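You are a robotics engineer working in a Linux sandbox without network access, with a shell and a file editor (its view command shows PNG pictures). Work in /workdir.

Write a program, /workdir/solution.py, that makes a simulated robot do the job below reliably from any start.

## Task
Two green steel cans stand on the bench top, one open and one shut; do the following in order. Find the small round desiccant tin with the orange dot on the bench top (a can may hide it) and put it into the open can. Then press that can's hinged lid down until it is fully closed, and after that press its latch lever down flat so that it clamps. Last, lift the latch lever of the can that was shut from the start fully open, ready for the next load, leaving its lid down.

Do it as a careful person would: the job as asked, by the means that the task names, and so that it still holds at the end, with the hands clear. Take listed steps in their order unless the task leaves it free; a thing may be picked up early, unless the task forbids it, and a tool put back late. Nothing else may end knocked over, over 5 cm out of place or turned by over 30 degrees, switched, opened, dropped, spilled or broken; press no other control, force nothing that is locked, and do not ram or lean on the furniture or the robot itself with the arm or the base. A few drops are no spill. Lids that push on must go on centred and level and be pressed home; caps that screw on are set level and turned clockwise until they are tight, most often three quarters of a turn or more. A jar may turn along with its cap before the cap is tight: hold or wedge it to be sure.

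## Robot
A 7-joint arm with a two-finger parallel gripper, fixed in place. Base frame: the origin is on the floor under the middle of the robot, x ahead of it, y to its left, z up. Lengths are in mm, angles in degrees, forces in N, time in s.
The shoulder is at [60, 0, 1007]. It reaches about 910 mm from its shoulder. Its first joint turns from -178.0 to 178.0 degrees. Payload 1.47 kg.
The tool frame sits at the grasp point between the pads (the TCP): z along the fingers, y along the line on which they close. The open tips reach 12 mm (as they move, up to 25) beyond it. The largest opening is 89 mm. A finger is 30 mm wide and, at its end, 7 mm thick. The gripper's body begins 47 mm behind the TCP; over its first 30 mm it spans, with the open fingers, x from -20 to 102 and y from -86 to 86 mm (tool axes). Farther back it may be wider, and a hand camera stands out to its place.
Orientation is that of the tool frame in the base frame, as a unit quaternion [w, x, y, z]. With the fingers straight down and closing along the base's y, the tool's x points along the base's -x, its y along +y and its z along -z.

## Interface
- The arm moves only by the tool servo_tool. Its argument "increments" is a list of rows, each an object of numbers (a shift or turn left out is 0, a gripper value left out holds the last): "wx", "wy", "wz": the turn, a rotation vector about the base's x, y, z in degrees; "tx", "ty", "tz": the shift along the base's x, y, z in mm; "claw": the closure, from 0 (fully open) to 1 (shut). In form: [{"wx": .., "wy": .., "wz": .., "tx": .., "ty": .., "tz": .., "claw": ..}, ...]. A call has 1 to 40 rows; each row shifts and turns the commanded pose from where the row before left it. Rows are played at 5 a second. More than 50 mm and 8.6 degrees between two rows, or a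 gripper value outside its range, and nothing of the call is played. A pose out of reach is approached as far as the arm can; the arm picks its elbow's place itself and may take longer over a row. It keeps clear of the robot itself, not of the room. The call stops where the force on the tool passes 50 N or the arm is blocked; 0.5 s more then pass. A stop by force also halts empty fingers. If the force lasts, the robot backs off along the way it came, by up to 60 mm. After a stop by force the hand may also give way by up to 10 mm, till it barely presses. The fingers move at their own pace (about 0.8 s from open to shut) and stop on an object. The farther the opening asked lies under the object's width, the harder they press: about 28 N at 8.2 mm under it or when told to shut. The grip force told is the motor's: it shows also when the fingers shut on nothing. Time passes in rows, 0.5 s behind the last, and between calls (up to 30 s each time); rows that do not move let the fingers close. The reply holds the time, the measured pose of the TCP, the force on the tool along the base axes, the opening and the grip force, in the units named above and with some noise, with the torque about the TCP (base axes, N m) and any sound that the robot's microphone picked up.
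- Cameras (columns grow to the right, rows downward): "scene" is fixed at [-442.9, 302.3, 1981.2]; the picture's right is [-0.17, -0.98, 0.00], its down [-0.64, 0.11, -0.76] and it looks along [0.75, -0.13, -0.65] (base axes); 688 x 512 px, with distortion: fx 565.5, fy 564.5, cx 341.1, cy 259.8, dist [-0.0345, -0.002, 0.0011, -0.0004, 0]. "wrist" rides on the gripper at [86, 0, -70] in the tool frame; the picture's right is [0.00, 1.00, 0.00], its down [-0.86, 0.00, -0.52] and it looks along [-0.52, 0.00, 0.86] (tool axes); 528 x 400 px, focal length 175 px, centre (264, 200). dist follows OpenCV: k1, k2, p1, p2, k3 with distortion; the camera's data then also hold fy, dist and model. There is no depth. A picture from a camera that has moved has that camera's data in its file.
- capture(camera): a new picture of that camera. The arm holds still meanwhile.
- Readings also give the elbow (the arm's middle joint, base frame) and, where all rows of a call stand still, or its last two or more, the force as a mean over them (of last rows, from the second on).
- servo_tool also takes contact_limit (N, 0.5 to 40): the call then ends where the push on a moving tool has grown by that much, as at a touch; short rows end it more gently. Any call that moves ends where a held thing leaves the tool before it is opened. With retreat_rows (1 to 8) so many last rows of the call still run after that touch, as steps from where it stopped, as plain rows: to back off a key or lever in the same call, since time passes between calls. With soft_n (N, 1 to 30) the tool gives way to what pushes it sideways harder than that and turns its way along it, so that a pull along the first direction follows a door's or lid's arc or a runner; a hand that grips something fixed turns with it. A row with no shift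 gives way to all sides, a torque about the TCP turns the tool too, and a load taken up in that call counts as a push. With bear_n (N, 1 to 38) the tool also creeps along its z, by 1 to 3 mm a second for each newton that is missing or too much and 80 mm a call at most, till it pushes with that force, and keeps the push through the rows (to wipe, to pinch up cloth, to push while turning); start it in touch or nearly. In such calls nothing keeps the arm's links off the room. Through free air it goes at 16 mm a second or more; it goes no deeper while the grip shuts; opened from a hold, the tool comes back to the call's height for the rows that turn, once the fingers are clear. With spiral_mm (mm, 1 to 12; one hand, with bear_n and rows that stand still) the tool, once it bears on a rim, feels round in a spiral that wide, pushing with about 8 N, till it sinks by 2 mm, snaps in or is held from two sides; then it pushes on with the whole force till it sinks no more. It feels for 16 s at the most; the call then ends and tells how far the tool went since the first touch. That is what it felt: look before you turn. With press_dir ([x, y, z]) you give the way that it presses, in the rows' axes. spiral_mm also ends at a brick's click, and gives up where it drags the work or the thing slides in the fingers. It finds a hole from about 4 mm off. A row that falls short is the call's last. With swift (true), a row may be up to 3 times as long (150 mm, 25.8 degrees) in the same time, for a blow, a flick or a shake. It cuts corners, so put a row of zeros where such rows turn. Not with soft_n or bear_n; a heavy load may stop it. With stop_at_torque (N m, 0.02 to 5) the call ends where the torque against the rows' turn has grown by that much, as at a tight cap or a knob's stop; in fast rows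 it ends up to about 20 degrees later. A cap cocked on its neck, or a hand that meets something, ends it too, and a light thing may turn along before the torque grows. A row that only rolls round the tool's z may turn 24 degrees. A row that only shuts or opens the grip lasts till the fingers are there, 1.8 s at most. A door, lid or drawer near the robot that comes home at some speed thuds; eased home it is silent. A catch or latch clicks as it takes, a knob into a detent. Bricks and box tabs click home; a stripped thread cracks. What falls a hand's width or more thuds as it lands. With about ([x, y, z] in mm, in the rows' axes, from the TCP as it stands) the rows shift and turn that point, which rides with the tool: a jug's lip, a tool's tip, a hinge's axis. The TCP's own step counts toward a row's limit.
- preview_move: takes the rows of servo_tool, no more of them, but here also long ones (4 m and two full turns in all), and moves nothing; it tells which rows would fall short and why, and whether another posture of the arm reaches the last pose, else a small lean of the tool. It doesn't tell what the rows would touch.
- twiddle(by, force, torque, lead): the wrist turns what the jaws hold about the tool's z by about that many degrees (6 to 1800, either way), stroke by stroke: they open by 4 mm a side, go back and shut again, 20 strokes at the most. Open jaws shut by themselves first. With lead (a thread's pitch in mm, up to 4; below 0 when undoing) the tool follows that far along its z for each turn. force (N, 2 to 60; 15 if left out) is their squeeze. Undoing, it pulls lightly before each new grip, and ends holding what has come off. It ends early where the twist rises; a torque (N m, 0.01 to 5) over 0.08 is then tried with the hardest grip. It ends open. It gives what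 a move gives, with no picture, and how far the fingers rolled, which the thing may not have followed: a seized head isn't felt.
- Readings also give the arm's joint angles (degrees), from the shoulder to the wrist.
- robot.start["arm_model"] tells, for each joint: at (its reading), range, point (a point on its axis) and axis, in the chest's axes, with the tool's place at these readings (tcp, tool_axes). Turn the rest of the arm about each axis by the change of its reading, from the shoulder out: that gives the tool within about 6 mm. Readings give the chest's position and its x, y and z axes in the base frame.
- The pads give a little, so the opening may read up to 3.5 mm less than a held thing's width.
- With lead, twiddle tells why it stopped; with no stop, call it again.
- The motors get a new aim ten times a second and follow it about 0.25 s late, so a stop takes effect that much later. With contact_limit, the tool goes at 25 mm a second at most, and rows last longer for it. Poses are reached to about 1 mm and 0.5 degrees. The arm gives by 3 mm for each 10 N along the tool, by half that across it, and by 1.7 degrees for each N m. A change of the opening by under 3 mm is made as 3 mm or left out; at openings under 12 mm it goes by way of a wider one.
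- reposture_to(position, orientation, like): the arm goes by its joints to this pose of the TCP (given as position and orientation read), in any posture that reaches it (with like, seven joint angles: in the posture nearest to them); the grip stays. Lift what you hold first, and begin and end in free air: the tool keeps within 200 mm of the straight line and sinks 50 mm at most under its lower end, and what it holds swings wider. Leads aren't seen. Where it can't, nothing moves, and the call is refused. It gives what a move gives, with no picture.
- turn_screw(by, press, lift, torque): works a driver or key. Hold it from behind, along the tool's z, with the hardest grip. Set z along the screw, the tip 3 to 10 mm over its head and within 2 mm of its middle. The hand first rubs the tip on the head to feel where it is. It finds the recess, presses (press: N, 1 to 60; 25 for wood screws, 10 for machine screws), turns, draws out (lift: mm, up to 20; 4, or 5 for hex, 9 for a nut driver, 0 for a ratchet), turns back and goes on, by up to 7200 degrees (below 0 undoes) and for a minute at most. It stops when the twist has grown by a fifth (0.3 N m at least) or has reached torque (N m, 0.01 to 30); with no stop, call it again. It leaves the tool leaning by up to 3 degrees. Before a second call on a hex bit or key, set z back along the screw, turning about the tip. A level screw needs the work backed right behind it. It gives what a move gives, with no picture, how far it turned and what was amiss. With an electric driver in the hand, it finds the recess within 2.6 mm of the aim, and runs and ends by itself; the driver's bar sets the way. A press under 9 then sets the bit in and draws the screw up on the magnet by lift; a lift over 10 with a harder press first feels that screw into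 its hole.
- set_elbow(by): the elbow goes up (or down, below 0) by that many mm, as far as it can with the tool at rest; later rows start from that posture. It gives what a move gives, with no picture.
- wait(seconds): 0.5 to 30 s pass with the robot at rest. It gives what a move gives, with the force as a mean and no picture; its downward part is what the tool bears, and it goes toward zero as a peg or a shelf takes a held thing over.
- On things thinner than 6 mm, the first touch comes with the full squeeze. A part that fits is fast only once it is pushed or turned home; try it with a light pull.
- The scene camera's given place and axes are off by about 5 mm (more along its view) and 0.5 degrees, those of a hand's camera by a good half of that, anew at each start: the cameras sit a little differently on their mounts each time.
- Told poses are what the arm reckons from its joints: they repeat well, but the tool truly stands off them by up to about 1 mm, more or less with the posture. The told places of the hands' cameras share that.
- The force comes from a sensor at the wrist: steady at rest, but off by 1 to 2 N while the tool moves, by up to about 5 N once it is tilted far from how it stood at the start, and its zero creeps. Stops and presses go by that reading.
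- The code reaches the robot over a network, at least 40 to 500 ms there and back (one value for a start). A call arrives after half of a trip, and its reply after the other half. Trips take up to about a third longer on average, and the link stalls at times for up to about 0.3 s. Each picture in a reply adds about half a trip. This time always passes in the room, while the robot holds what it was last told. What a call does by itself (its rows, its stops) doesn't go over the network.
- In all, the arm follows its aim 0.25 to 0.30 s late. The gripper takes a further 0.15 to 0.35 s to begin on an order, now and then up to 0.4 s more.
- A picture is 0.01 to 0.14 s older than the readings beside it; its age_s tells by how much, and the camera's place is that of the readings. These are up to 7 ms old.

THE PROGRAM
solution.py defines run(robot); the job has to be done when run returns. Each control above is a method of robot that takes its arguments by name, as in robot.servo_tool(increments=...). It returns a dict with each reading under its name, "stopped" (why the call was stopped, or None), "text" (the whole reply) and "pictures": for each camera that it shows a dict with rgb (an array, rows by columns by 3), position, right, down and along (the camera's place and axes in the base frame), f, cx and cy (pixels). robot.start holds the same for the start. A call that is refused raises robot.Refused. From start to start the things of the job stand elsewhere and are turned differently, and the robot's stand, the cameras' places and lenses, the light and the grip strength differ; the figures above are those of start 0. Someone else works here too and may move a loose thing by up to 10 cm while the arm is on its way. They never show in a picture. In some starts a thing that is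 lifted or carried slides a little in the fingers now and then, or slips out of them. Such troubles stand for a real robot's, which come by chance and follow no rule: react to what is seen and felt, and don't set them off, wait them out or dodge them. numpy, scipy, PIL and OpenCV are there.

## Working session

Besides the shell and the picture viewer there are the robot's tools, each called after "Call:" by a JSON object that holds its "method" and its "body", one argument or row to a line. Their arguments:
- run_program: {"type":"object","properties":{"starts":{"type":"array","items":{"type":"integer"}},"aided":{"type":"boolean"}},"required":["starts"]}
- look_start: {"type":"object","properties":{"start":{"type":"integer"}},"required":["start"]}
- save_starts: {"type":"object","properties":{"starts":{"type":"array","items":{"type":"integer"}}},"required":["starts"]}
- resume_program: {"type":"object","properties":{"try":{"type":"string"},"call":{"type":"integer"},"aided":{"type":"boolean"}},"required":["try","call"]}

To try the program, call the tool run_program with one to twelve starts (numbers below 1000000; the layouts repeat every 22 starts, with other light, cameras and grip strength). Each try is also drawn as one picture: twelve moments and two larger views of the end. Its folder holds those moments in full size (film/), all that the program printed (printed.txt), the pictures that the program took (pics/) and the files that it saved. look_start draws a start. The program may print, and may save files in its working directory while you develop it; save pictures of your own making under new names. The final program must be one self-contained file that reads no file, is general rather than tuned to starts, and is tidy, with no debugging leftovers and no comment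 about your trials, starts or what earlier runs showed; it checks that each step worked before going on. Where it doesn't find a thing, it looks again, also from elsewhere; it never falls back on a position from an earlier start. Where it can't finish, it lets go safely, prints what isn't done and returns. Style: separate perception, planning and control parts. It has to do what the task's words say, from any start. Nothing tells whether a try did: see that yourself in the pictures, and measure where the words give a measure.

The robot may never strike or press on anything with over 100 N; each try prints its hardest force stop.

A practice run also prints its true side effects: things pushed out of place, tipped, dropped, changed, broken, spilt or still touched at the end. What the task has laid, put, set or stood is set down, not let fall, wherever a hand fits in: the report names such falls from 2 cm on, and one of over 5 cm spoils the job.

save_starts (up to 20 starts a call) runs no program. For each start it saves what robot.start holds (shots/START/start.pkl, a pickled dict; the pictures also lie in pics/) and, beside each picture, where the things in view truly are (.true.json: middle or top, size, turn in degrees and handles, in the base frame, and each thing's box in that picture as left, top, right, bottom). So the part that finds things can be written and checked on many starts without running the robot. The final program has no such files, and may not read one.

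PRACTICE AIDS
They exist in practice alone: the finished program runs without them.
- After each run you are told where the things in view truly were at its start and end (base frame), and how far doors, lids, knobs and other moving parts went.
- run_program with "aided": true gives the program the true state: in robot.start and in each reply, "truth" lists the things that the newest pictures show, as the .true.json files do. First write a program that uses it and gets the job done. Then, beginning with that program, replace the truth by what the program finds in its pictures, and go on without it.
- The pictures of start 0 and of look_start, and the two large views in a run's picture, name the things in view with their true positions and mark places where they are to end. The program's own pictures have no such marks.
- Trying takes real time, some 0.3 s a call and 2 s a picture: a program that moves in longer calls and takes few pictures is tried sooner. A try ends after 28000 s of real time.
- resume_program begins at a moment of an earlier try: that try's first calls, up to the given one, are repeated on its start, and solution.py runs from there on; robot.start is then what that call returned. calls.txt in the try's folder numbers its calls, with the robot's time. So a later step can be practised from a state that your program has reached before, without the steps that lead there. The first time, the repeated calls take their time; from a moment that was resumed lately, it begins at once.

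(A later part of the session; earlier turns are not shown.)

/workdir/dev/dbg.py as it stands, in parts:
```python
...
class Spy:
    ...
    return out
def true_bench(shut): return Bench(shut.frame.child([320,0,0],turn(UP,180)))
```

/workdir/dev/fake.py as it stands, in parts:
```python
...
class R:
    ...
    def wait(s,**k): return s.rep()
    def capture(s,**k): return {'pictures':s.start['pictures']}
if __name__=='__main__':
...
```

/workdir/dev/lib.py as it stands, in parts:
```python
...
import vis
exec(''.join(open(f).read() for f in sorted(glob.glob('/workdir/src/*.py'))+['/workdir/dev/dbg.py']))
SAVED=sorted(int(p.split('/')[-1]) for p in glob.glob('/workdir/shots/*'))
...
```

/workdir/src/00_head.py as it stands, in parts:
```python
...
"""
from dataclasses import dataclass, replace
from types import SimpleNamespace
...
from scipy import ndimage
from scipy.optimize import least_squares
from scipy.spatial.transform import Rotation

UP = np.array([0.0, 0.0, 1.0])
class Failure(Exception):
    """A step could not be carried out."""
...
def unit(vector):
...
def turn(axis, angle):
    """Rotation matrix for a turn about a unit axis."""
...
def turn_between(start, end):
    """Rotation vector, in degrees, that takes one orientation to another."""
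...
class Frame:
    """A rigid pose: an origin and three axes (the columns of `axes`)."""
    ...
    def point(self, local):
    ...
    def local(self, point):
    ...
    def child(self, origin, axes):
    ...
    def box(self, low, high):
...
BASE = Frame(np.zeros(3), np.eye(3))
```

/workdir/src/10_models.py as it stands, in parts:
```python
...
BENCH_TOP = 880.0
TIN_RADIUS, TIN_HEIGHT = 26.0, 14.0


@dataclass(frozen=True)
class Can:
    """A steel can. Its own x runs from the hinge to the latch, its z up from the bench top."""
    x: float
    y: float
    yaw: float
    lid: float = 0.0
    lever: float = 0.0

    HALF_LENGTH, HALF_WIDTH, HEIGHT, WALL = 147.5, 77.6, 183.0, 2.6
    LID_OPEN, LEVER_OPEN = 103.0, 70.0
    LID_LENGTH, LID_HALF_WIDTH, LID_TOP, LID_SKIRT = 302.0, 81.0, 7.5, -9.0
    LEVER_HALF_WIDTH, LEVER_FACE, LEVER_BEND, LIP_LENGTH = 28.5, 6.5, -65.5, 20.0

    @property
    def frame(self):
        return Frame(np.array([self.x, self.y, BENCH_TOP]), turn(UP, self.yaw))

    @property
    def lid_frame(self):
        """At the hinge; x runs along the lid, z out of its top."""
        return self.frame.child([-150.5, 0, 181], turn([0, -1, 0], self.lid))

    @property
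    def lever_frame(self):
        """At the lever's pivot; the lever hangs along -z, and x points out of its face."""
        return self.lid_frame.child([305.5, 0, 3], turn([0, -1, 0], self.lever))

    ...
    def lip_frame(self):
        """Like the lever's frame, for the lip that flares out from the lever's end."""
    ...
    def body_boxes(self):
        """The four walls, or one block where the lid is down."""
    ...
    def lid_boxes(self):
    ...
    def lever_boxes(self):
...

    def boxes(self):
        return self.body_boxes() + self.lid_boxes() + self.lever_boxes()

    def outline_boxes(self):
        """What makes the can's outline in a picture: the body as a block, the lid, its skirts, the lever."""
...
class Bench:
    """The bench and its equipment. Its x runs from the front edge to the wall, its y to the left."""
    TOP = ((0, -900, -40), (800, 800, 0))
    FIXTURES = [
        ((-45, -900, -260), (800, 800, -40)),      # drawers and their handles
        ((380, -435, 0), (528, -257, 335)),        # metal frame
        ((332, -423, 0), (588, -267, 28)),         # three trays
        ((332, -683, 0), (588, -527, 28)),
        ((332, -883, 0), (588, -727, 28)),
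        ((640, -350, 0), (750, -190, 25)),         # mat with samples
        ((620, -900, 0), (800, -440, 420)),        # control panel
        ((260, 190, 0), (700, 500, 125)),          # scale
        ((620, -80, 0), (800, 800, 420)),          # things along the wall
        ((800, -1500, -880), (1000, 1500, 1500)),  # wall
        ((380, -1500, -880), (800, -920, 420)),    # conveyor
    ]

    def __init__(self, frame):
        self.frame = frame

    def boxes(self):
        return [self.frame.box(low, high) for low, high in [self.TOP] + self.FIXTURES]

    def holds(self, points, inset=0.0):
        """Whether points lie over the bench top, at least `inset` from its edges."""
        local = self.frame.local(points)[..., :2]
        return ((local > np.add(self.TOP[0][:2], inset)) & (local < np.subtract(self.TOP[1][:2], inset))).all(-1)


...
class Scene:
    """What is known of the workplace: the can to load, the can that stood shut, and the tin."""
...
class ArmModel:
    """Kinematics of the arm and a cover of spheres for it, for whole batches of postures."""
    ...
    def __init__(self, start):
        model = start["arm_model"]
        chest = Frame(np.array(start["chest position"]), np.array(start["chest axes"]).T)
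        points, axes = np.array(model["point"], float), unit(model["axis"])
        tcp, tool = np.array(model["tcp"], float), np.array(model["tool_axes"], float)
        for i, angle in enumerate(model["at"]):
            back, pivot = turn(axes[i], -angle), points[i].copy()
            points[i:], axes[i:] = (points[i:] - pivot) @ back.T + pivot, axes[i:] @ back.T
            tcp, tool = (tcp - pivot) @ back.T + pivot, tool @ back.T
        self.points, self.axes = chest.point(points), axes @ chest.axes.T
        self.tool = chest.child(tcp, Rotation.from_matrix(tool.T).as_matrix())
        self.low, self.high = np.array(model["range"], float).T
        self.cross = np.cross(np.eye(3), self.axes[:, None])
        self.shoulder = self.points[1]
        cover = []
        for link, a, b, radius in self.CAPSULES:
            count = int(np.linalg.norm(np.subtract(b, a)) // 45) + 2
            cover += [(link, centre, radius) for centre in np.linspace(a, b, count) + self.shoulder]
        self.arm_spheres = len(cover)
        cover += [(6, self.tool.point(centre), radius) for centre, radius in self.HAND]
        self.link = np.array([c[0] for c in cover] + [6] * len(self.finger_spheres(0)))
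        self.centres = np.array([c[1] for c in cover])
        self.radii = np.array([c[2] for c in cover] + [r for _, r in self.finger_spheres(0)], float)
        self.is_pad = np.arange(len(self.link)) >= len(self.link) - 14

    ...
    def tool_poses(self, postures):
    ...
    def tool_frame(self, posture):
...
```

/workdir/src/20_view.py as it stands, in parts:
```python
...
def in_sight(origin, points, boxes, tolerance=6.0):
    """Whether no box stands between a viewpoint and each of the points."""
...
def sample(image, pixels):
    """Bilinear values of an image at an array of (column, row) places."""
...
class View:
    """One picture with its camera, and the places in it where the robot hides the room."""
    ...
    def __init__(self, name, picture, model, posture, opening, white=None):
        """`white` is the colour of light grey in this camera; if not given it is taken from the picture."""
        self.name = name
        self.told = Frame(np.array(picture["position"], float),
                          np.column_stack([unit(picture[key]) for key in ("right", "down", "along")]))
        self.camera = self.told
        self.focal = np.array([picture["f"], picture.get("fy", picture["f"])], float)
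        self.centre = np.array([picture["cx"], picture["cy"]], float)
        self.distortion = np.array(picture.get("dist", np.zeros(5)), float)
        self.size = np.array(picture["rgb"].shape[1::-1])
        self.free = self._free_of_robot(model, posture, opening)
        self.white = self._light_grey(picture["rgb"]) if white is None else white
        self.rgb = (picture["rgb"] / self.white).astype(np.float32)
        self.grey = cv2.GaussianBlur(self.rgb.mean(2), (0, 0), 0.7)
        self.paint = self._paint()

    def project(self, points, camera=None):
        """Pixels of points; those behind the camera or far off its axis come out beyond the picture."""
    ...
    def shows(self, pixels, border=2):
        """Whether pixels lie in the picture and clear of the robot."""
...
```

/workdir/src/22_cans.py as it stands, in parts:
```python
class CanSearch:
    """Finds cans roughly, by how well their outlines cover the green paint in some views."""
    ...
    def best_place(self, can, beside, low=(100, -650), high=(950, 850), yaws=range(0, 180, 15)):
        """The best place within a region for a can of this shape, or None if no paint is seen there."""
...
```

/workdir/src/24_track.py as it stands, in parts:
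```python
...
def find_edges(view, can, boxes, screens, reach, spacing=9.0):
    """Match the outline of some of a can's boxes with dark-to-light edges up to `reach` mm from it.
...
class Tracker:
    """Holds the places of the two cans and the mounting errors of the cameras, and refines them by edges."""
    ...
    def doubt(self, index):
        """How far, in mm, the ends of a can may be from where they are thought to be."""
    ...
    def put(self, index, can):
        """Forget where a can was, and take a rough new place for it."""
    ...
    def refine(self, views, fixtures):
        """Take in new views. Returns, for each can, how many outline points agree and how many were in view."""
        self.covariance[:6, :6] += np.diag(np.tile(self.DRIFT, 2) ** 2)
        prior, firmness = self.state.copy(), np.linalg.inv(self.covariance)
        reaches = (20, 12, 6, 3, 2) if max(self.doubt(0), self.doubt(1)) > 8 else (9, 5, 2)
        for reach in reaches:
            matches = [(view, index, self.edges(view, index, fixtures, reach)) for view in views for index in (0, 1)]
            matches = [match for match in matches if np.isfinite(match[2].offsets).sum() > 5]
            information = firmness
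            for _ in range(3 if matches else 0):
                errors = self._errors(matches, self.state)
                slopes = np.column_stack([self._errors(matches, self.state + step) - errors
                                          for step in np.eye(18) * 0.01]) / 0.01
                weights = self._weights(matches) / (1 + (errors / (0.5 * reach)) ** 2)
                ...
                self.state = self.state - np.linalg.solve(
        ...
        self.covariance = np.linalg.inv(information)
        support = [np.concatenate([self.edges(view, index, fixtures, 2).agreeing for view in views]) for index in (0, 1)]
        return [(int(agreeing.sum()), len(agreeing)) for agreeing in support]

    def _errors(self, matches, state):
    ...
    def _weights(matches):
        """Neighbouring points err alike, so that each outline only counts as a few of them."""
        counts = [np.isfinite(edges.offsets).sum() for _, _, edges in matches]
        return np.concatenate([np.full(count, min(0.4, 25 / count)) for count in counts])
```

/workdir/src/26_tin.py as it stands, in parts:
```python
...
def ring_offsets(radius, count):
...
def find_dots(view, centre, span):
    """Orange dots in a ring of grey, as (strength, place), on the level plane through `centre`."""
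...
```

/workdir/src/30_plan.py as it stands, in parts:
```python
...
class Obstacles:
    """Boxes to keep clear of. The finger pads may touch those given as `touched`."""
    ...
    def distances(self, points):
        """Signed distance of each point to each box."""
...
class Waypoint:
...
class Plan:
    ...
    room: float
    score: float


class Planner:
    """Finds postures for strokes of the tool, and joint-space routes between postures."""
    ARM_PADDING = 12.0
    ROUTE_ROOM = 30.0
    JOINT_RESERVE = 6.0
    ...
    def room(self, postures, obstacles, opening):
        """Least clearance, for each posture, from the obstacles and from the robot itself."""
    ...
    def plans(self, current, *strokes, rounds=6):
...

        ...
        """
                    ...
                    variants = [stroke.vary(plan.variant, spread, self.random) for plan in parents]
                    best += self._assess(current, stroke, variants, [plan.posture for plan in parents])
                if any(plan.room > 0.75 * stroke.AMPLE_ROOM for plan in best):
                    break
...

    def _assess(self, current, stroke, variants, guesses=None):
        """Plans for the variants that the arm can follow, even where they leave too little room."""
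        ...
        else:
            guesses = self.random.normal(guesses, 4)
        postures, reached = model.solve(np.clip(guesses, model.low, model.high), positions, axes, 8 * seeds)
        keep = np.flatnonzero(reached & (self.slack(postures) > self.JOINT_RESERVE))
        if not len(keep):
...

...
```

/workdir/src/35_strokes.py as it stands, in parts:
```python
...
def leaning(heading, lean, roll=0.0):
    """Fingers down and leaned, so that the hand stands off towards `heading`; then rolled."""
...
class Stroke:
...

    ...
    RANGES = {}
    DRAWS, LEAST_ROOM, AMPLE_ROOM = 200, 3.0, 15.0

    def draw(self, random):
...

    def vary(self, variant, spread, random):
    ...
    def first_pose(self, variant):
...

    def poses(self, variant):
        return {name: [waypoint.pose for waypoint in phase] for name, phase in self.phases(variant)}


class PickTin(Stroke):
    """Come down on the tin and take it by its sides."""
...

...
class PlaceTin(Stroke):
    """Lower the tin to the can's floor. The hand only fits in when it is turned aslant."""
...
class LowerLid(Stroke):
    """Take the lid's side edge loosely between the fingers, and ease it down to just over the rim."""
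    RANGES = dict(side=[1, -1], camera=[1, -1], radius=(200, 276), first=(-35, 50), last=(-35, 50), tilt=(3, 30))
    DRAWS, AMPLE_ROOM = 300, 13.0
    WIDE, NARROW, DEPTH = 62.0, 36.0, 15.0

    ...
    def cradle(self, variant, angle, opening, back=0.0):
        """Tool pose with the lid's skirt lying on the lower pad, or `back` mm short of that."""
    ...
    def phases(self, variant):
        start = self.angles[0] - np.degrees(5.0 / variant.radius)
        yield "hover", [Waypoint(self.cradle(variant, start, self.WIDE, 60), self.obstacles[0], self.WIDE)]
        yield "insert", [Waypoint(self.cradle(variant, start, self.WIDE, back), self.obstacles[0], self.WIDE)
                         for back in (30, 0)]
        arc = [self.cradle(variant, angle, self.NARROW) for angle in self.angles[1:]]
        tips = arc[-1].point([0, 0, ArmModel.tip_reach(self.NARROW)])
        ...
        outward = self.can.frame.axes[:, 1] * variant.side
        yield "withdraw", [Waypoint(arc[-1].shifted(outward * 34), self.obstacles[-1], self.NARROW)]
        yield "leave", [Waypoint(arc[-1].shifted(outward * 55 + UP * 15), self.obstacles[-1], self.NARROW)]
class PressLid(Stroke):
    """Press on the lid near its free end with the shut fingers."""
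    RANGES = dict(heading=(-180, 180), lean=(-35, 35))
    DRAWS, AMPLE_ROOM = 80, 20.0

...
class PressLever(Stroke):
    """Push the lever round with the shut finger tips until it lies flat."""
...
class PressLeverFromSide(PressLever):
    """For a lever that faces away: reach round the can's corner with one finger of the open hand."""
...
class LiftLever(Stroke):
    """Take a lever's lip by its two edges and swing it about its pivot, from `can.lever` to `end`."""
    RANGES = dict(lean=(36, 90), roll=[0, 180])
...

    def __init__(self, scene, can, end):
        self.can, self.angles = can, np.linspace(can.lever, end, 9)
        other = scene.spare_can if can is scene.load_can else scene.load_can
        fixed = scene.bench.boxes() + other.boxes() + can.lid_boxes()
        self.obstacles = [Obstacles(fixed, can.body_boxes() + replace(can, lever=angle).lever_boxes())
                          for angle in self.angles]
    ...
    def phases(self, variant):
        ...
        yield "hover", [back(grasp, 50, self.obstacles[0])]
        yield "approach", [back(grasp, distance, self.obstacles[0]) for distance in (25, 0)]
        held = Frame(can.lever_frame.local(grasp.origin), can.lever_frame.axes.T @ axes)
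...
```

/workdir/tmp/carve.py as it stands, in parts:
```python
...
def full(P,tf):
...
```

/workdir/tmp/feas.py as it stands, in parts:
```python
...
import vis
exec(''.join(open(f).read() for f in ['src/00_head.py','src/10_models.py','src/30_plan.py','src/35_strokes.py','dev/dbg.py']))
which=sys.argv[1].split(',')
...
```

```bash
cd /workdir && python3 - <<'EOF'
def sub(p,*pairs):
    s=open(p).read()
    for a,b in pairs:
        assert s.count(a)==1,(p,a,s.count(a))
        s=s.replace(a,b)
    open(p,'w').write(s)
sub('src/10_models.py',
("302.0, 81.0, 7.5, -9.0","302.0, 81.0, 7.0, -9.0"),
("""    @property
    def place(self):""","""    def rim(self):
        \"\"\"Points round the top of the body, just clear of it.\"\"\"
        a, b, z = self.HALF_LENGTH, self.HALF_WIDTH, self.HEIGHT + 6
        corners = np.array([(a, b, z), (-a, b, z), (-a, -b, z), (a, -b, z)])
        return self.frame.point(np.linspace(corners, np.roll(corners, 1, 0), 5, endpoint=False).reshape(-1, 3))

    def covers(self, points, margin=0.0):
        \"\"\"Whether points lie over the can's footprint, widened by `margin`.\"\"\"
        limits = np.array([self.HALF_LENGTH, self.HALF_WIDTH]) + margin
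        return (np.abs(self.frame.local(points)[..., :2]) < limits).all(-1)

    @property
    def place(self):"""),
("""    FIXTURES = [
        ((-45, -900, -260), (800, 800, -40)),      # drawers and their handles
        ((380, -435, 0), (528, -257, 335)),        # metal frame
        ((332, -423, 0), (588, -267, 28)),         # three trays
        ((332, -683, 0), (588, -527, 28)),
        ((332, -883, 0), (588, -727, 28)),
""","""    TRAYS = [((332, y - 78, 0), (588, y + 78, 28)) for y in (-345, -605, -805)]
    FIXTURES = TRAYS + [
        ((-45, -900, -260), (800, 800, -40)),      # drawers and their handles
        ((380, -435, 0), (528, -257, 335)),        # metal frame
"""),
("""    def __init__(self, frame):
        self.frame = frame

    def boxes(self):
        return [self.frame.box(low, high) for low, high in [self.TOP] + self.FIXTURES]
""","""    def __init__(self, spare_can):
        \"\"\"The spare can stands square to the bench, with its latch to the front.\"\"\"
        self.frame = spare_can.frame.child([320, 0, 0], turn(UP, 180))

    def boxes(self):
        return [self.frame.box(low, high) for low, high in [self.TOP] + self.FIXTURES]

    def tray_tops(self):
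        return self.frame.point([(x, y, high[2]) for low, high in self.TRAYS
                                 for x in np.linspace(low[0], high[0], 8)[1:-1]
                                 for y in np.linspace(low[1], high[1], 6)[1:-1]])
"""),
("""        self.shoulder = self.points[1]
""","""        self.shoulder = self.points[1]
        hand, camera = reading_pose(start), camera_pose(start["pictures"]["wrist"])
        self.camera = Frame(hand.local(camera.origin), hand.axes.T @ camera.axes)
"""))
s=open('src/00_head.py').read().rstrip('\n')+'''


def reading_pose(reading):
    """The tool's pose in one of the robot's replies."""
    w, x, y, z = reading["orientation"]
    return Frame(np.array(reading["position"], float), Rotation.from_quat([x, y, z, w]).as_matrix())


def camera_pose(picture):
    """A camera's pose as told with its picture: x to the right, y down, z along the view."""
    return Frame(np.array(picture["position"], float),
                 np.column_stack([unit(picture[key]) for key in ("right", "down", "along")]))


'''
open('src/00_head.py','w').write(s)
sub('src/20_view.py',("""        self.told = Frame(np.array(picture["position"], float),
                          np.column_stack([unit(picture[key]) for key in ("right", "down", "along")]))
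        self.camera = self.told
""","""        self.told = self.camera = camera_pose(picture)
"""))
sub('src/24_track.py',("""        counts = [np.isfinite(edges.offsets).sum() for _, _, edges in matches]
        return np.concatenate([np.full(count, min(0.4, 25 / count)) for count in counts])
""","""        weights = []
        for view, _, edges in matches:
            count = np.isfinite(edges.offsets).sum()
            weights.append(np.full(count, min(0.4, (25 if view.name == "wrist" else 12) / count)))
        return np.concatenate(weights)


"""))
sub('src/30_plan.py',("""                    best += self._assess(current, stroke, variants, [plan.posture for plan in parents])
""","""                    guesses = self.random.normal([plan.posture for plan in parents], 4)
                    best += self._assess(current, stroke, variants, guesses)
"""),("""        else:
            guesses = self.random.normal(guesses, 4)
""",""),
("""    def _assess(self, current""","""    def adjust(self, current, stroke, variant):
        \"\"\"The best plan near a variant that begins about where the arm is now, or None.\"\"\"
        variants = [variant] + [stroke.vary(variant, spread, self.random) for spread in (0.005, 0.01, 0.02) * 30]
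        plans = self._assess(current, stroke, variants, np.tile(current, (len(variants), 1)))
        here = self.model.tool_frame(current).origin
        near = [plan for plan in plans if plan.room > stroke.LEAST_ROOM and np.abs(plan.posture - current).max() < 20
                and np.linalg.norm(stroke.first_pose(plan.variant).origin - here) < 25]
        return max(near, key=lambda plan: plan.score, default=None)

    def _assess(self, current"""))
sub('src/35_strokes.py',
("""    DRAWS, LEAST_ROOM, AMPLE_ROOM = 200, 3.0, 15.0
""","""    DRAWS, LEAST_ROOM, AMPLE_ROOM, OPENING = 200, 3.0, 15.0, None
"""),
("""class PickTin(Stroke):""","""class Look(Stroke):
    \"\"\"Hold the hand's camera so that it sees as many as it can of some points round a target.\"\"\"
    DRAWS, LEAST_ROOM, AMPLE_ROOM, OPENING = 120, 15.0, 40.0, ArmModel.OPEN

    def __init__(self, model, boxes, screens, points, target, distance, elevation=(45, 88), azimuth=(-180, 180)):
        \"\"\"The arm keeps clear of `boxes`; `screens` block the view. The ranges place the camera about the target.\"\"\"
        self.RANGES = dict(distance=distance, elevation=elevation, azimuth=azimuth, roll=(-180, 180), dip=(5, 35))
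        self.mount, self.obstacles, self.screens = model.camera, Obstacles(boxes), screens
        self.points, self.target = points, target

    def camera(self, variant):
        aimed = leaning(variant.azimuth, 90 - variant.elevation, variant.roll)
        return Frame(self.target - aimed[:, 2] * variant.distance, aimed @ turn([-1, 0, 0], variant.dip))

    def penalty(self, variant):
        \"\"\"Points count as seen in the part of the picture above the fingers.\"\"\"
        camera = self.camera(variant)
        x, y, z = camera.local(self.points).T
        framed = (np.abs(x) < 1.35 * z) & (y > -1.05 * z) & (y < 0.12 * z)
        return 120 * (1 - (framed & in_sight(camera.origin, self.points, self.screens)).mean())

    def phases(self, variant):
        camera = self.camera(variant)
        axes = camera.axes @ self.mount.axes.T
        yield "hover", [Waypoint(Frame(camera.origin - axes @ self.mount.origin, axes), self.obstacles, self.OPENING)]


class PickTin(Stroke):"""),
("""    DRAWS, AMPLE_ROOM = 300, 13.0
    WIDE, NARROW, DEPTH = 62.0, 36.0, 15.0""","""    DRAWS, AMPLE_ROOM = 300, 13.0
    OPENING, NARROW, DEPTH = 62.0, 36.0, 15.0"""),
("""        yield "hover", [Waypoint(self.cradle(variant, start, self.WIDE, 60), self.obstacles[0], self.WIDE)]
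        yield "insert", [Waypoint(self.cradle(variant, start, self.WIDE, back), self.obstacles[0], self.WIDE)
                         for back in (30, 0)]
""","""        for name, backs in (("hover", [60]), ("insert", [30, 0])):
            yield name, [Waypoint(self.cradle(variant, start, self.OPENING, back), self.obstacles[0], self.OPENING)
                         for back in backs]
"""),
("DRAWS, AMPLE_ROOM = 80, 20.0","DRAWS, AMPLE_ROOM, OPENING = 80, 20.0, 0.0"),
)
sub('dev/dbg.py',("def true_bench(shut): return Bench(shut.frame.child([320,0,0],turn(UP,180)))","def true_bench(shut): return Bench(shut)"))
sub('src/00_head.py',("from dataclasses import","from copy import deepcopy\nfrom dataclasses import"),("from scipy.optimize import least_squares\n",""))
EOF
cat > src/28_observer.py <<'EOF'
class Observer:
    """Turns pictures into a Scene, and keeps that up to date."""
    OPEN_BONUS, CLOSE_CALL = 15.0, 45.0

    def __init__(self, model):
        self.model, self.whites = model, {}
        self.tracker = self.bench = self.tin = None

    def view(self, name, picture, posture, opening):
        view = View(name, picture, self.model, posture, opening, self.whites.get(name))
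        self.whites[name] = view.white
        if self.tracker:
            view.camera = self.tracker.camera(view)
        return view

    @property
    def scene(self):
        return Scene(self.bench, self.tracker.can(LOAD), self.tracker.can(SPARE), self.tin)

    def assume(self, index, **angles):
        """Take note of a new angle of a can's lid or lever."""
        self.tracker.shapes[index] = replace(self.tracker.shapes[index], **angles)

    def find_cans(self, views):
        """Start afresh from these views. Returns every can that they may show, on any likely reading."""
        readings = [(score + self.OPEN_BONUS * bool(can.lid), can, shut)
                    for score, can, shut in CanSearch(views).pairs()]
        readings.sort(key=lambda reading: -reading[0])
        self.tracker = None
        if readings and readings[0][2]:
            _, can, shut = readings[0]
            roles = [(can, shut)] if can.lid else [(can, shut), (shut, can)]
            pairs = [(load, replace(spare, yaw=spare.yaw + half)) for load, spare in roles for half in (0, 180)]
            self.tracker = Tracker(max(pairs, key=lambda pair: self._trays_seen(views, Bench(pair[1]))))
            self.tracker.refine(views, Bench(self.tracker.can(SPARE)).boxes())
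            self.bench = Bench(self.tracker.can(SPARE))
        return [can for score, *cans in readings if score > readings[0][0] - self.CLOSE_CALL for can in cans if can]

    @staticmethod
    def _trays_seen(views, bench):
        """How well the views show brass where this bench would have its trays; its front must face the robot."""
        votes = 0.0
        for view in views:
            pixels = view.project(bench.tray_tops())
            red, blue = (sample(view.rgb[..., k], pixels[view.shows(pixels)]) for k in (0, 2))
            votes += np.sum(red > 1.35 * blue + 0.03)
        return votes + 20 * (bench.frame.local(np.zeros(3))[0] < 0)

    def follow_cans(self, views):
        """Refine the places of the cans, and find them again if they were moved. True if one was."""
        fixtures, search, moved = self.bench.boxes(), CanSearch(views), False
        for index in (LOAD, SPARE):
            can, other = self.tracker.can(index), self.tracker.can(1 - index)
            rough = search.best_place(can, other, can.place[:2] - 125, can.place[:2] + 126,
                                      can.yaw + np.arange(-30, 31, 15))
            staying, shifted = deepcopy(self.tracker), deepcopy(self.tracker)
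            shifted.put(index, rough or can)
            before, after = (tracker.refine(views, fixtures)[index] for tracker in (staying, shifted))
            if after > 1.3 * before + 25:
                self.tracker.put(index, shifted.can(index))
                moved = True
        self.tracker.refine(views, fixtures)
        return moved

    def angle(self, views, index, part, choices):
        """Which of the choices for the angle of a can's "lid" or "lever" the views bear out best."""
        screens = self.bench.boxes() + self.tracker.can(1 - index).outline_boxes()
        scores = []
        for angle in choices:
            can = replace(self.tracker.can(index), **{part: angle})
            boxes, spacing = (can.outline_boxes()[1:4], 9.0) if part == "lid" else (can.outline_boxes()[4:], 3.0)
            agreeing = np.concatenate([find_edges(view, can, boxes, screens, 2, spacing).agreeing for view in views])
            scores.append(agreeing.sum() - 0.6 * (~agreeing).sum())
        return choices[int(np.argmax(scores))]

    def find_tin(self, views, near=None, span=900.0, decoys=()):
        """Look for the tin on the bench top or on the open can's floor. True if it was seen."""
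        centre = np.r_[(600.0, 0.0) if near is None else near[:2], BENCH_TOP + TIN_HEIGHT]
        screens, sightings = self.scene.boxes(), []
        for view in views:
            for strength, place in find_dots(view, centre, span):
                if (self.bench.holds(place, -20) and in_sight(view.camera.origin, place[None], screens)[0]
                        and all(np.linalg.norm(place - decoy) > 50 for decoy in decoys)):
                    sightings.append((strength, np.linalg.norm(place - view.camera.origin), place))
        if sightings:
            clearest = max(sightings, key=lambda sighting: sighting[0])[2]
            same = [sighting for sighting in sightings if np.linalg.norm(sighting[2] - clearest) < 50]
            self.tin = min(same, key=lambda sighting: sighting[1])[2]
        return bool(sightings)

    def hiding_places(self):
        """A grid of the places within reach where the tin may lie."""
        spots = np.stack(np.meshgrid(np.arange(-300, 1000, 30.0), np.arange(-900, 901, 30.0),
                                     [BENCH_TOP + TIN_HEIGHT]), -1).reshape(-1, 3)
        spots = spots[self.bench.holds(spots) & (np.linalg.norm(spots - self.model.shoulder, axis=1) < 950)]
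        return spots[Obstacles(self.scene.boxes()[1:]).distances(spots).min(1) > TIN_RADIUS - 8]

    def unseen(self, views, spots):
        """Those of the spots where none of the views would have shown the whole tin."""
        rings = spots[:, None] + np.c_[ring_offsets(TIN_RADIUS - 10, 4), np.zeros(4)]
        seen = np.zeros(len(spots), bool)
        for view in views:
            origin = view.camera.origin
            sharp = view.focal[0] * (origin[2] - spots[:, 2]) / ((spots - origin) ** 2).sum(1) > 0.17
            seen |= sharp & (view.shows(view.project(rings)) & in_sight(origin, rings, self.scene.boxes())).all(1)
        return spots[~seen]


EOF
cat > src/40_ctrl.py <<'EOF'
# ======================================================================================
# Control
# ======================================================================================

class Arm:
    """Drives the robot. Keeps its latest reply, the pose it was told to take and the way it came there."""

    def __init__(self, robot, planner):
        self.robot, self.planner, self.model = robot, planner, planner.model
        self.reading = robot.start
        self.aim, self.trail, self.clicks = self.pose, [], 0

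    @property
    def pose(self):
        return reading_pose(self.reading)

    @property
    def posture(self):
        return np.array(self.reading["joint angles"], float)

    @property
    def opening(self):
        return float(self.reading["opening"])

    def holds(self, width):
        return self.reading["grasp_force"] > 4 and -5 < self.opening - width < 3

    def _call(self, control, aim, **arguments):
        """Use one of the robot's controls. False if it was stopped or fell short of `aim`."""
        try:
            self.reading = getattr(self.robot, control)(**arguments)
        except self.robot.Refused:
            return False
        self.clicks += any("heard" in line and "click" in line for line in self.reading["text"].splitlines())
        arrived = not self.reading["stopped"] and np.linalg.norm(self.pose.origin - aim.origin) < 8
        self.aim = aim if arrived else self.pose
        return arrived

    def move(self, poses, speed=100.0, **options):
        """Go through tool poses on straight lines, at `speed` mm/s. False if the move ended early."""
        rows, aims = [], [self.aim]
        for pose in poses:
            at = aims[-1]
            shift, spin = pose.origin - at.origin, turn_between(at.axes, pose.axes)
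            count = int(max(np.linalg.norm(shift) / (speed / 5), np.linalg.norm(spin) / 5)) + 1
            rows += [dict(zip(("tx", "ty", "tz", "wx", "wy", "wz"), (np.r_[shift, spin] / count).tolist()))] * count
            aims += [Frame(at.origin + shift * k / count, turn(spin, k / count) @ at.axes) for k in range(1, count + 1)]
        for first in range(0, len(rows), 40):
            way = aims[first:first + 41]
            arrived = self._call("servo_tool", way[-1], increments=rows[first:first + 40], **options)
            gaps = [np.linalg.norm(pose.origin - self.pose.origin) for pose in way]
            self.trail += way[:-1] if arrived else way[:max(int(np.argmin(gaps)), 1)]
            if not arrived:
                return False
        return True

    def back_out(self):
        """Go back the way the tool came since it was last in free air."""
        way, self.trail = self.trail[::-1], []
        self.move(way)
        self.trail = []

    def grip(self, opening):
        self._call("servo_tool", self.aim, increments=[{"claw": float(np.clip(1 - opening / self.model.OPEN, 0, 1))}])

    def rest(self, seconds=0.5):
        self._call("wait", self.aim, seconds=seconds)

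    def travel(self, goal, obstacles, opening=None, allowed=None):
        """Bring the arm to a posture through free air, and the fingers to an opening. False if there is no way."""
        self.trail = []
        regrip = opening is not None and abs(opening - self.opening) > 3
        if regrip and self.planner.room(self.posture, obstacles, opening)[0] > 10:
            self.grip(opening)
            regrip = False
        for _ in range(4):
            route = self.planner.route(self.posture, goal, obstacles, self.opening, allowed)
            if route is None:
                return False
            legs = [leg for a, b in zip([self.posture] + route, route) for leg in self.planner.legs(a, b)]
            if all(self._go_by_joints(leg) for leg in legs):
                if regrip:
                    self.grip(opening)
                return True
        return False

    def _go_by_joints(self, posture):
        """One straight joint move. False if it was refused or ended in another posture."""
        pose = self.model.tool_frame(posture)
        x, y, z, w = Rotation.from_matrix(pose.axes).as_quat().tolist()
        before = self.reading
        arrived = self._call("reposture_to", pose, position=pose.origin.tolist(), orientation=[w, x, y, z],
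                             like=posture.tolist())
        if self.reading is not before and self.reading["stopped"]:
            raise Failure("the arm was stopped on its way: " + self.reading["stopped"])
        return arrived and np.abs(self.posture - posture).max() < 15

    def picture(self, camera):
        return self.robot.capture(camera=camera)["pictures"][camera]


EOF
cat > src/50_job.py <<'EOF'
# ======================================================================================
# The job
# ======================================================================================

class Job:
    """The steps of the job. Each checks its own outcome, and raises Failure where that is wrong."""
    TRIES = 5
    CAMERAS = ("wrist", "scene")

    def __init__(self, robot):
        self.model = ArmModel(robot.start)
        self.planner, self.observer = Planner(self.model), Observer(self.model)
        self.arm = Arm(robot, self.planner)
        self.views = [self.observer.view(name, robot.start["pictures"][name], self.arm.posture, self.arm.opening)
                      for name in self.CAMERAS]
        self.tin_axis, self.decoys = UP, []

    @property
    def scene(self):
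        return self.observer.scene

    @property
    def holding_tin(self):
        return self.arm.holds(2 * TIN_RADIUS)

    def carry_out(self):
        steps = [("finding the two cans", self.find_cans),
                 ("putting the tin into the open can", self.load_tin),
                 ("closing that can's lid", self.close_lid),
                 ("clamping its latch", self.clamp_latch),
                 ("lifting the other can's latch lever", self.lift_spare_lever)]
        for number, (name, step) in enumerate(steps):
            if not self.attempt(name, step, self.TRIES):
                self.attempt("letting go", self.let_go, 2)
                print("Not done:", "; ".join(name for name, _ in steps[number:]))
                return
        print("The job is done.")

    def attempt(self, name, step, tries):
        for _ in range(tries):
            try:
                step()
                return True
            except Failure as failure:
                print(f"While {name}: {failure}")
                self.arm.back_out()
        return False

    # ---------------------------------------------------------------------------- looking and going

    def take_pictures(self):
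        self.views = [self.observer.view(name, self.arm.picture(name), self.arm.posture, self.arm.opening)
                      for name in self.CAMERAS]

    def inspect(self):
        """Take new pictures and bring the places of the cans up to date. True if one had been moved."""
        self.take_pictures()
        return self.observer.follow_cans(self.views)

    def go_to(self, strokes, boxes):
        """Go to the beginning of the best way to make one of the strokes, and return its plan."""
        allowed = (lambda postures: self.scene.bench.holds(self.model.tool_poses(postures)[0], 30))
        plans = self.planner.plans(self.arm.posture, *strokes)
        for plan in plans[:1] + plans[8::16][:3]:
            for rule in (allowed, None) if self.holding_tin else (None,):
                if self.arm.travel(plan.posture, Obstacles(boxes), plan.stroke.OPENING, rule):
                    return plan
        raise Failure("no way was found for the arm")

    def look(self, points, target, distance, more=(), **ranges):
        """Bring the hand's camera to see some points, keeping clear of the boxes in `more` as well."""
        screens = self.scene.boxes()
        boxes = screens + list(more)
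        self.go_to([Look(self.model, boxes, screens, points, target, distance, **ranges)], boxes)

    def survey(self, can, more=(), extra=np.zeros((0, 3))):
        """Look down on a can from nearby."""
        self.look(np.vstack([can.rim(), extra]), can.rim().mean(0), (230, 400), more)

    def approach(self, make_strokes, check=None):
        """Go to the beginning of a stroke, look again from there, and return a plan that fits what is seen."""
        for _ in range(4):
            strokes = make_strokes()
            plan = self.go_to(strokes, self.scene.boxes())
            moved = self.inspect()
            if check:
                check()
            stroke = make_strokes()[strokes.index(plan.stroke)]
            plan = None if moved else self.planner.adjust(self.arm.posture, stroke, plan.variant)
            if plan:
                self.follow(plan.poses["hover"], "the arm could not get into place")
                self.arm.trail = []
                return plan
        raise Failure("things kept being elsewhere than expected")

    def follow(self, poses, trouble, **options):
        if not self.arm.move(poses, **options):
            raise Failure(trouble)

    # ---------------------------------------------------------------------------- the steps

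    def find_cans(self):
        """Read the cans from the first pictures, and then again with the help of a better viewpoint."""
        views = list(self.views)
        possible = [box for can in self.observer.find_cans(views) for box in can.boxes()]
        if self.observer.tracker:
            seen = [self.observer.tin] * 8 if self.observer.find_tin(views) else []
            self.survey(self.scene.load_can, possible, np.vstack([self.scene.spare_can.rim()[::3]] + seen))
        else:
            boxes = possible + [BASE.box((220, -1000, 0), (1200, 1000, BENCH_TOP + 300))]
            target = np.array([450, self.planner.random.uniform(-300, 500), BENCH_TOP + Can.HEIGHT])
            self.go_to([Look(self.model, boxes, [], target[None], target, (450, 650))], boxes)
        self.take_pictures()
        self.observer.find_cans(views + self.views)
        if not self.observer.tracker:
            raise Failure("two cans were not seen")
        self.observer.follow_cans(self.views)
        if not self.scene.load_can.lid:
            raise Failure("neither can is open")

    def load_tin(self):
        if not self.holding_tin:
            self.search_tin()
            if self.scene.load_can.covers(self.scene.tin):
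                return
            self.pick_tin()
        self.place_tin()

    def search_tin(self):
        """Find the tin, looking wherever it could still be hidden."""
        self.inspect()
        spots = self.observer.hiding_places()
        for _ in range(8):
            if self.observer.find_tin(self.views, decoys=self.decoys):
                return
            spots = self.observer.unseen(self.views, spots)
            if not len(spots):
                break
            crowds = (np.linalg.norm(spots[:, None] - spots, axis=2) < 120).sum(1)
            likely = crowds / (1 + (np.linalg.norm(spots - self.scene.load_can.frame.origin, axis=1) / 350) ** 4)
            target = spots[np.argmax(likely)]
            self.look(spots[np.linalg.norm(spots - target, axis=1) < 250], target, (250, 600))
            self.inspect()
        self.decoys = []
        raise Failure("the tin was not found")

    def pick_tin(self):
        def find_again():
            expected = self.scene.tin
            if not self.observer.find_tin(self.views[:1], expected, 160):
                self.decoys.append(expected)
                raise Failure("the tin is not where it was seen")

        plan = self.approach(lambda: [PickTin(self.scene)], find_again)
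        self.follow(plan.poses["descend"], "the fingers met something over the tin", contact_limit=6)
        self.arm.grip(0)
        if not self.holding_tin:
            self.arm.grip(PickTin.OPENING)
            raise Failure("the fingers missed the tin")
        self.tin_axis = self.arm.pose.axes[2]
        self.follow(plan.poses["lift"], "the tin could not be lifted", speed=60)

    def place_tin(self):
        def still_held():
            if not self.holding_tin:
                raise Failure("the tin slipped out of the fingers")

        plan = self.approach(lambda: [PlaceTin(self.scene, self.tin_axis)], still_held)
        down = self.arm.move(plan.poses["descend"], contact_limit=6)
        still_held()
        if not down:
            raise Failure("the hand met the can")
        seat = plan.poses["seat"][0]
        self.arm.move([seat.shifted(seat.axes[:, 2] * 22)], 15, contact_limit=4)
        self.arm.grip(PlaceTin.RELEASE)
        self.arm.back_out()
        self.inspect()
        if not (self.observer.find_tin(self.views[:1], seat.origin, 100) and self.scene.load_can.covers(self.scene.tin)):
            raise Failure("the tin is not seen in the can")

    def close_lid(self):
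        if self.scene.load_can.lid:
            self.lower_lid()
        plan = self.approach(lambda: [PressLid(self.scene)])
        touch = plan.poses["touch"][0]
        self.follow(plan.poses["near"], "the fingers met something over the lid", contact_limit=6)
        self.arm.move([touch.shifted(-UP * 14)], 15, contact_limit=14)
        height = self.arm.pose.origin[2] - touch.origin[2]
        self.arm.back_out()
        if not -6 < height < 2.5:
            raise Failure(f"the lid stands {height:.0f} mm off its shut place")

    def lower_lid(self):
        plan = self.approach(lambda: [LowerLid(self.scene)])
        self.follow(plan.poses["insert"], "the fingers met the lid's edge", contact_limit=5)
        self.arm.grip(LowerLid.NARROW)
        self.follow(plan.poses["lower"], "the lid did not come down", speed=70)
        self.follow(plan.poses["withdraw"], "the finger stuck under the lid", speed=20)
        self.arm.move(plan.poses["leave"])
        standing = self.scene.load_can.lid_boxes() + self.scene.load_can.lever_boxes()
        self.observer.assume(LOAD, lid=0.0)
        lid = self.observer.angle(self.take_pictures() or self.views, LOAD, "lid", (0.0, Can.LID_OPEN))
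        self.survey(self.scene.load_can, standing if lid else ())
        self.take_pictures()
        self.observer.assume(LOAD, lid=self.observer.angle(self.views, LOAD, "lid", (0.0, Can.LID_OPEN)))
        self.observer.follow_cans(self.views)
        if self.scene.load_can.lid:
            raise Failure("the lid still stands open")

    def clamp_latch(self):
        plan = self.approach(lambda: [PressLever(self.scene), PressLeverFromSide(self.scene)])
        clicks, home = self.arm.clicks, plan.poses["home"][0]
        outward = self.scene.load_can.frame.axes[:, 0]
        if self.arm.move(plan.poses["push"], 40, contact_limit=6):
            self.arm.move([home.shifted(-outward * 7)], 8, contact_limit=4)
        gap = (self.arm.pose.origin - home.origin) @ outward
        if not (abs(gap) < 4 or self.arm.clicks > clicks):
            raise Failure(f"the lever stands {gap:.0f} mm off the can")
        self.observer.assume(LOAD, lever=0.0)
        self.arm.move(plan.poses["leave"], 50)
        self.arm.trail = []
        angle = self.lever_angle(LOAD)
        if angle > 15:
            self.observer.assume(LOAD, lever=Can.LEVER_OPEN)
            raise Failure(f"the lever is seen {angle:.0f} degrees open")

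    def lift_spare_lever(self):
        self.survey(self.scene.spare_can)
        self.inspect()
        plan = self.approach(lambda: [LiftLever(self.scene, SPARE)])
        self.follow(plan.poses["approach"], "the fingers met something at the lever", contact_limit=5)
        self.arm.grip(0)
        if not self.arm.holds(2 * Can.LEVER_HALF_WIDTH):
            self.arm.grip(LiftLever.OPENING)
            raise Failure("the fingers missed the lever")
        self.arm.move(plan.poses["swing"], 25)
        self.arm.grip(LiftLever.OPENING)
        self.arm.move([self.arm.aim.shifted(-self.arm.aim.axes[:, 2] * 35)], 50)
        self.arm.trail = []
        self.observer.assume(SPARE, lever=Can.LEVER_OPEN)
        angle = self.lever_angle(SPARE)
        if angle < Can.LEVER_OPEN - 7:
            self.observer.assume(SPARE, lever=angle)
            raise Failure(f"the lever is seen only {angle:.0f} degrees open")

    def lever_angle(self, index):
        """Look at a can's lever from aslant, and measure how far it stands open."""
        can = self.scene.cans[index]
        swept = [replace(can, lever=angle) for angle in (0, 35, Can.LEVER_OPEN)]
        points = np.vstack([c.lip_frame.point([(4, y, -Can.LIP_LENGTH) for y in (-28, 28)]) for c in swept])
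        boxes = self.scene.boxes() + [box for c in swept for box in c.lever_boxes()]
        looks = [Look(self.model, boxes, self.scene.cans[1 - index].boxes() + can.body_boxes() + can.lid_boxes(),
                      points, points.mean(0), (160, 300), (30, 65), (can.yaw + side - 25, can.yaw + side + 25))
                 for side in (-80, 80)]
        self.go_to(looks, boxes)
        self.inspect()
        return self.observer.angle(self.views, index, "lever", np.arange(0.0, Can.LEVER_OPEN + 1, 2))

    def let_go(self):
        """Put the tin back on the bench if it is still in the hand."""
        if self.holding_tin:
            stroke = PickTin(self.scene)
            stroke.OPENING = None
            plan = self.go_to([stroke], self.scene.boxes())
            self.arm.move(plan.poses["descend"], contact_limit=4)
            self.arm.grip(PickTin.OPENING)
            self.arm.back_out()


def run(robot):
    Job(robot).carry_out()
EOF
python3 - <<'EOF'
def sub(p,*pairs):
    s=open(p).read()
    for a,b in pairs:
        assert s.count(a)==1,(p,a,s.count(a))
        s=s.replace(a,b)
    open(p,'w').write(s)
sub('src/10_models.py',("TIN_RADIUS, TIN_HEIGHT = 26.0, 14.0\n","TIN_RADIUS, TIN_HEIGHT = 26.0, 14.0\nLOAD, SPARE = 0, 1  # the can that takes the tin, and the can that stands shut\n"),
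("""    def boxes(self):
        return self.bench.boxes() + self.load_can""","""    @property
    def cans(self):
        return self.load_can, self.spare_can

    def boxes(self):
        return self.bench.boxes() + self.load_can"""))
sub('src/30_plan.py',("""    score: float
""","""    score: float

    @property
    def poses(self):
        \"\"\"The tool's poses in each phase of the stroke.\"\"\"
        return {name: [waypoint.pose for waypoint in phase] for name, phase in self.stroke.phases(self.variant)}
"""))
sub('src/35_strokes.py',("""
    def poses(self, variant):
        return {name: [waypoint.pose for waypoint in phase] for name, phase in self.phases(variant)}
""",""),
("""    def __init__(self, scene, can, end):
        self.can, self.angles = can, np.linspace(can.lever, end, 9)
        other = scene.spare_can if can is scene.load_can else scene.load_can
        fixed = scene.bench.boxes() + other.boxes() + can.lid_boxes()
""","""    def __init__(self, scene, index):
        self.can = can = scene.cans[index]
        self.angles = np.linspace(can.lever, Can.LEVER_OPEN + 2, 9)
        fixed = scene.bench.boxes() + scene.cans[1 - index].boxes() + can.lid_boxes()
"""),("swing it about its pivot, from `can.lever` to `end`.","swing it open about its pivot."))
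sub('src/24_track.py',("""Returns, for each can, how many outline points agree and how many were in view.""","""Returns, for each can, how many points of its outline they bear out."""),
("""        support = [np.concatenate([self.edges(view, index, fixtures, 2).agreeing for view in views]) for index in (0, 1)]
        return [(int(agreeing.sum()), len(agreeing)) for agreeing in support]
""","""        return [sum(self.edges(view, index, fixtures, 2).agreeing.sum() for view in views) for index in (0, 1)]
"""))
EOF
cat > dev/trace.py <<'EOF'


# ---- development tracing (not part of the final program)
def _wrap(cls,name,after):
    f=getattr(cls,name)
    def g(self,*a,**k):
        t=_time.process_time();r=f(self,*a,**k);after(self,r,a,_time.process_time()-t);return r
    setattr(cls,name,g)
def _pl(p): return (type(p.stroke).__name__,' '.join('%s=%.0f'%(a[:5],b) for a,b in vars(p.variant).items()),'room %.1f score %.0f'%(p.room,p.score),p.posture.round()) if p else None
def _cans(o):
    if not o.tracker: return None
    return [(o.tracker.can(i).place.round(1),o.tracker.can(i).lid,round(o.tracker.doubt(i),1)) for i in(0,1)],o.tracker.state[6:12]
_wrap(Planner,'plans',lambda s,r,a,t:print('  plans',len(r),'%.1fs'%t,_pl(r[0] if r else None)))
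_wrap(Planner,'adjust',lambda s,r,a,t:print('  adjust',_pl(r)))
_wrap(Planner,'route',lambda s,r,a,t:(r is None or t>2) and print('  route',r and len(r),'%.1fs'%t))
_wrap(Observer,'find_cans',lambda s,r,a,t:print('  find_cans','%.1fs'%t,len(r),_cans(s)))
_wrap(Observer,'follow_cans',lambda s,r,a,t:print('  follow','%.1fs'%t,'MOVED' if r else '',_cans(s)))
_wrap(Observer,'find_tin',lambda s,r,a,t:print('  find_tin',r,s.tin))
_wrap(Observer,'angle',lambda s,r,a,t:print('  angle',a[1],a[2],r))
_run=run
def run(robot):
    _run(Spy(robot))
EOF
cat > mk.sh <<'EOF'
#!/bin/sh
cd /workdir
if [ "$1" = final ]; then cat src/*.py > solution.py; else cat src/*.py dev/dbg.py dev/trace.py > solution.py; fi
python3 -m py_compile solution.py
EOF
chmod +x mk.sh; for f in src/*.py; do tail -c 3 $f | od -c | head -1; done; ./mk.sh; timeout 200 python3 dev/fake.py 13 2>&1 | cut -c1-250 | head -60
```

```text
0000000  \n  \n  \n
0000000  \n  \n  \n
0000000  \n  \n  \n
0000000  \n  \n  \n
0000000  \n  \n  \n
0000000  \n  \n  \n
0000000  \n  \n  \n
0000000  \n  \n  \n
0000000  \n  \n  \n
0000000  \n  \n  \n
0000000   (   )  \n
  find_cans 2.0s 2 ([(array([524.6, 208.8, -63.4]), 103.0, 4.6), (array([ 369.6,  580.1, -135.1]), 0.0, 5.7)], array([ 0.9,  1.2, -1.2, -0.2,  0.2,  0.2]))
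  find_tin True [728.3 -17.2 894. ]
  plans 289 0.4s ('Look', 'dista=379 eleva=50 azimu=-115 roll=91 dip=24', 'room 195.7 score 63', array([ 34., -39., -40., 110.,  19.,  83., -66.]))
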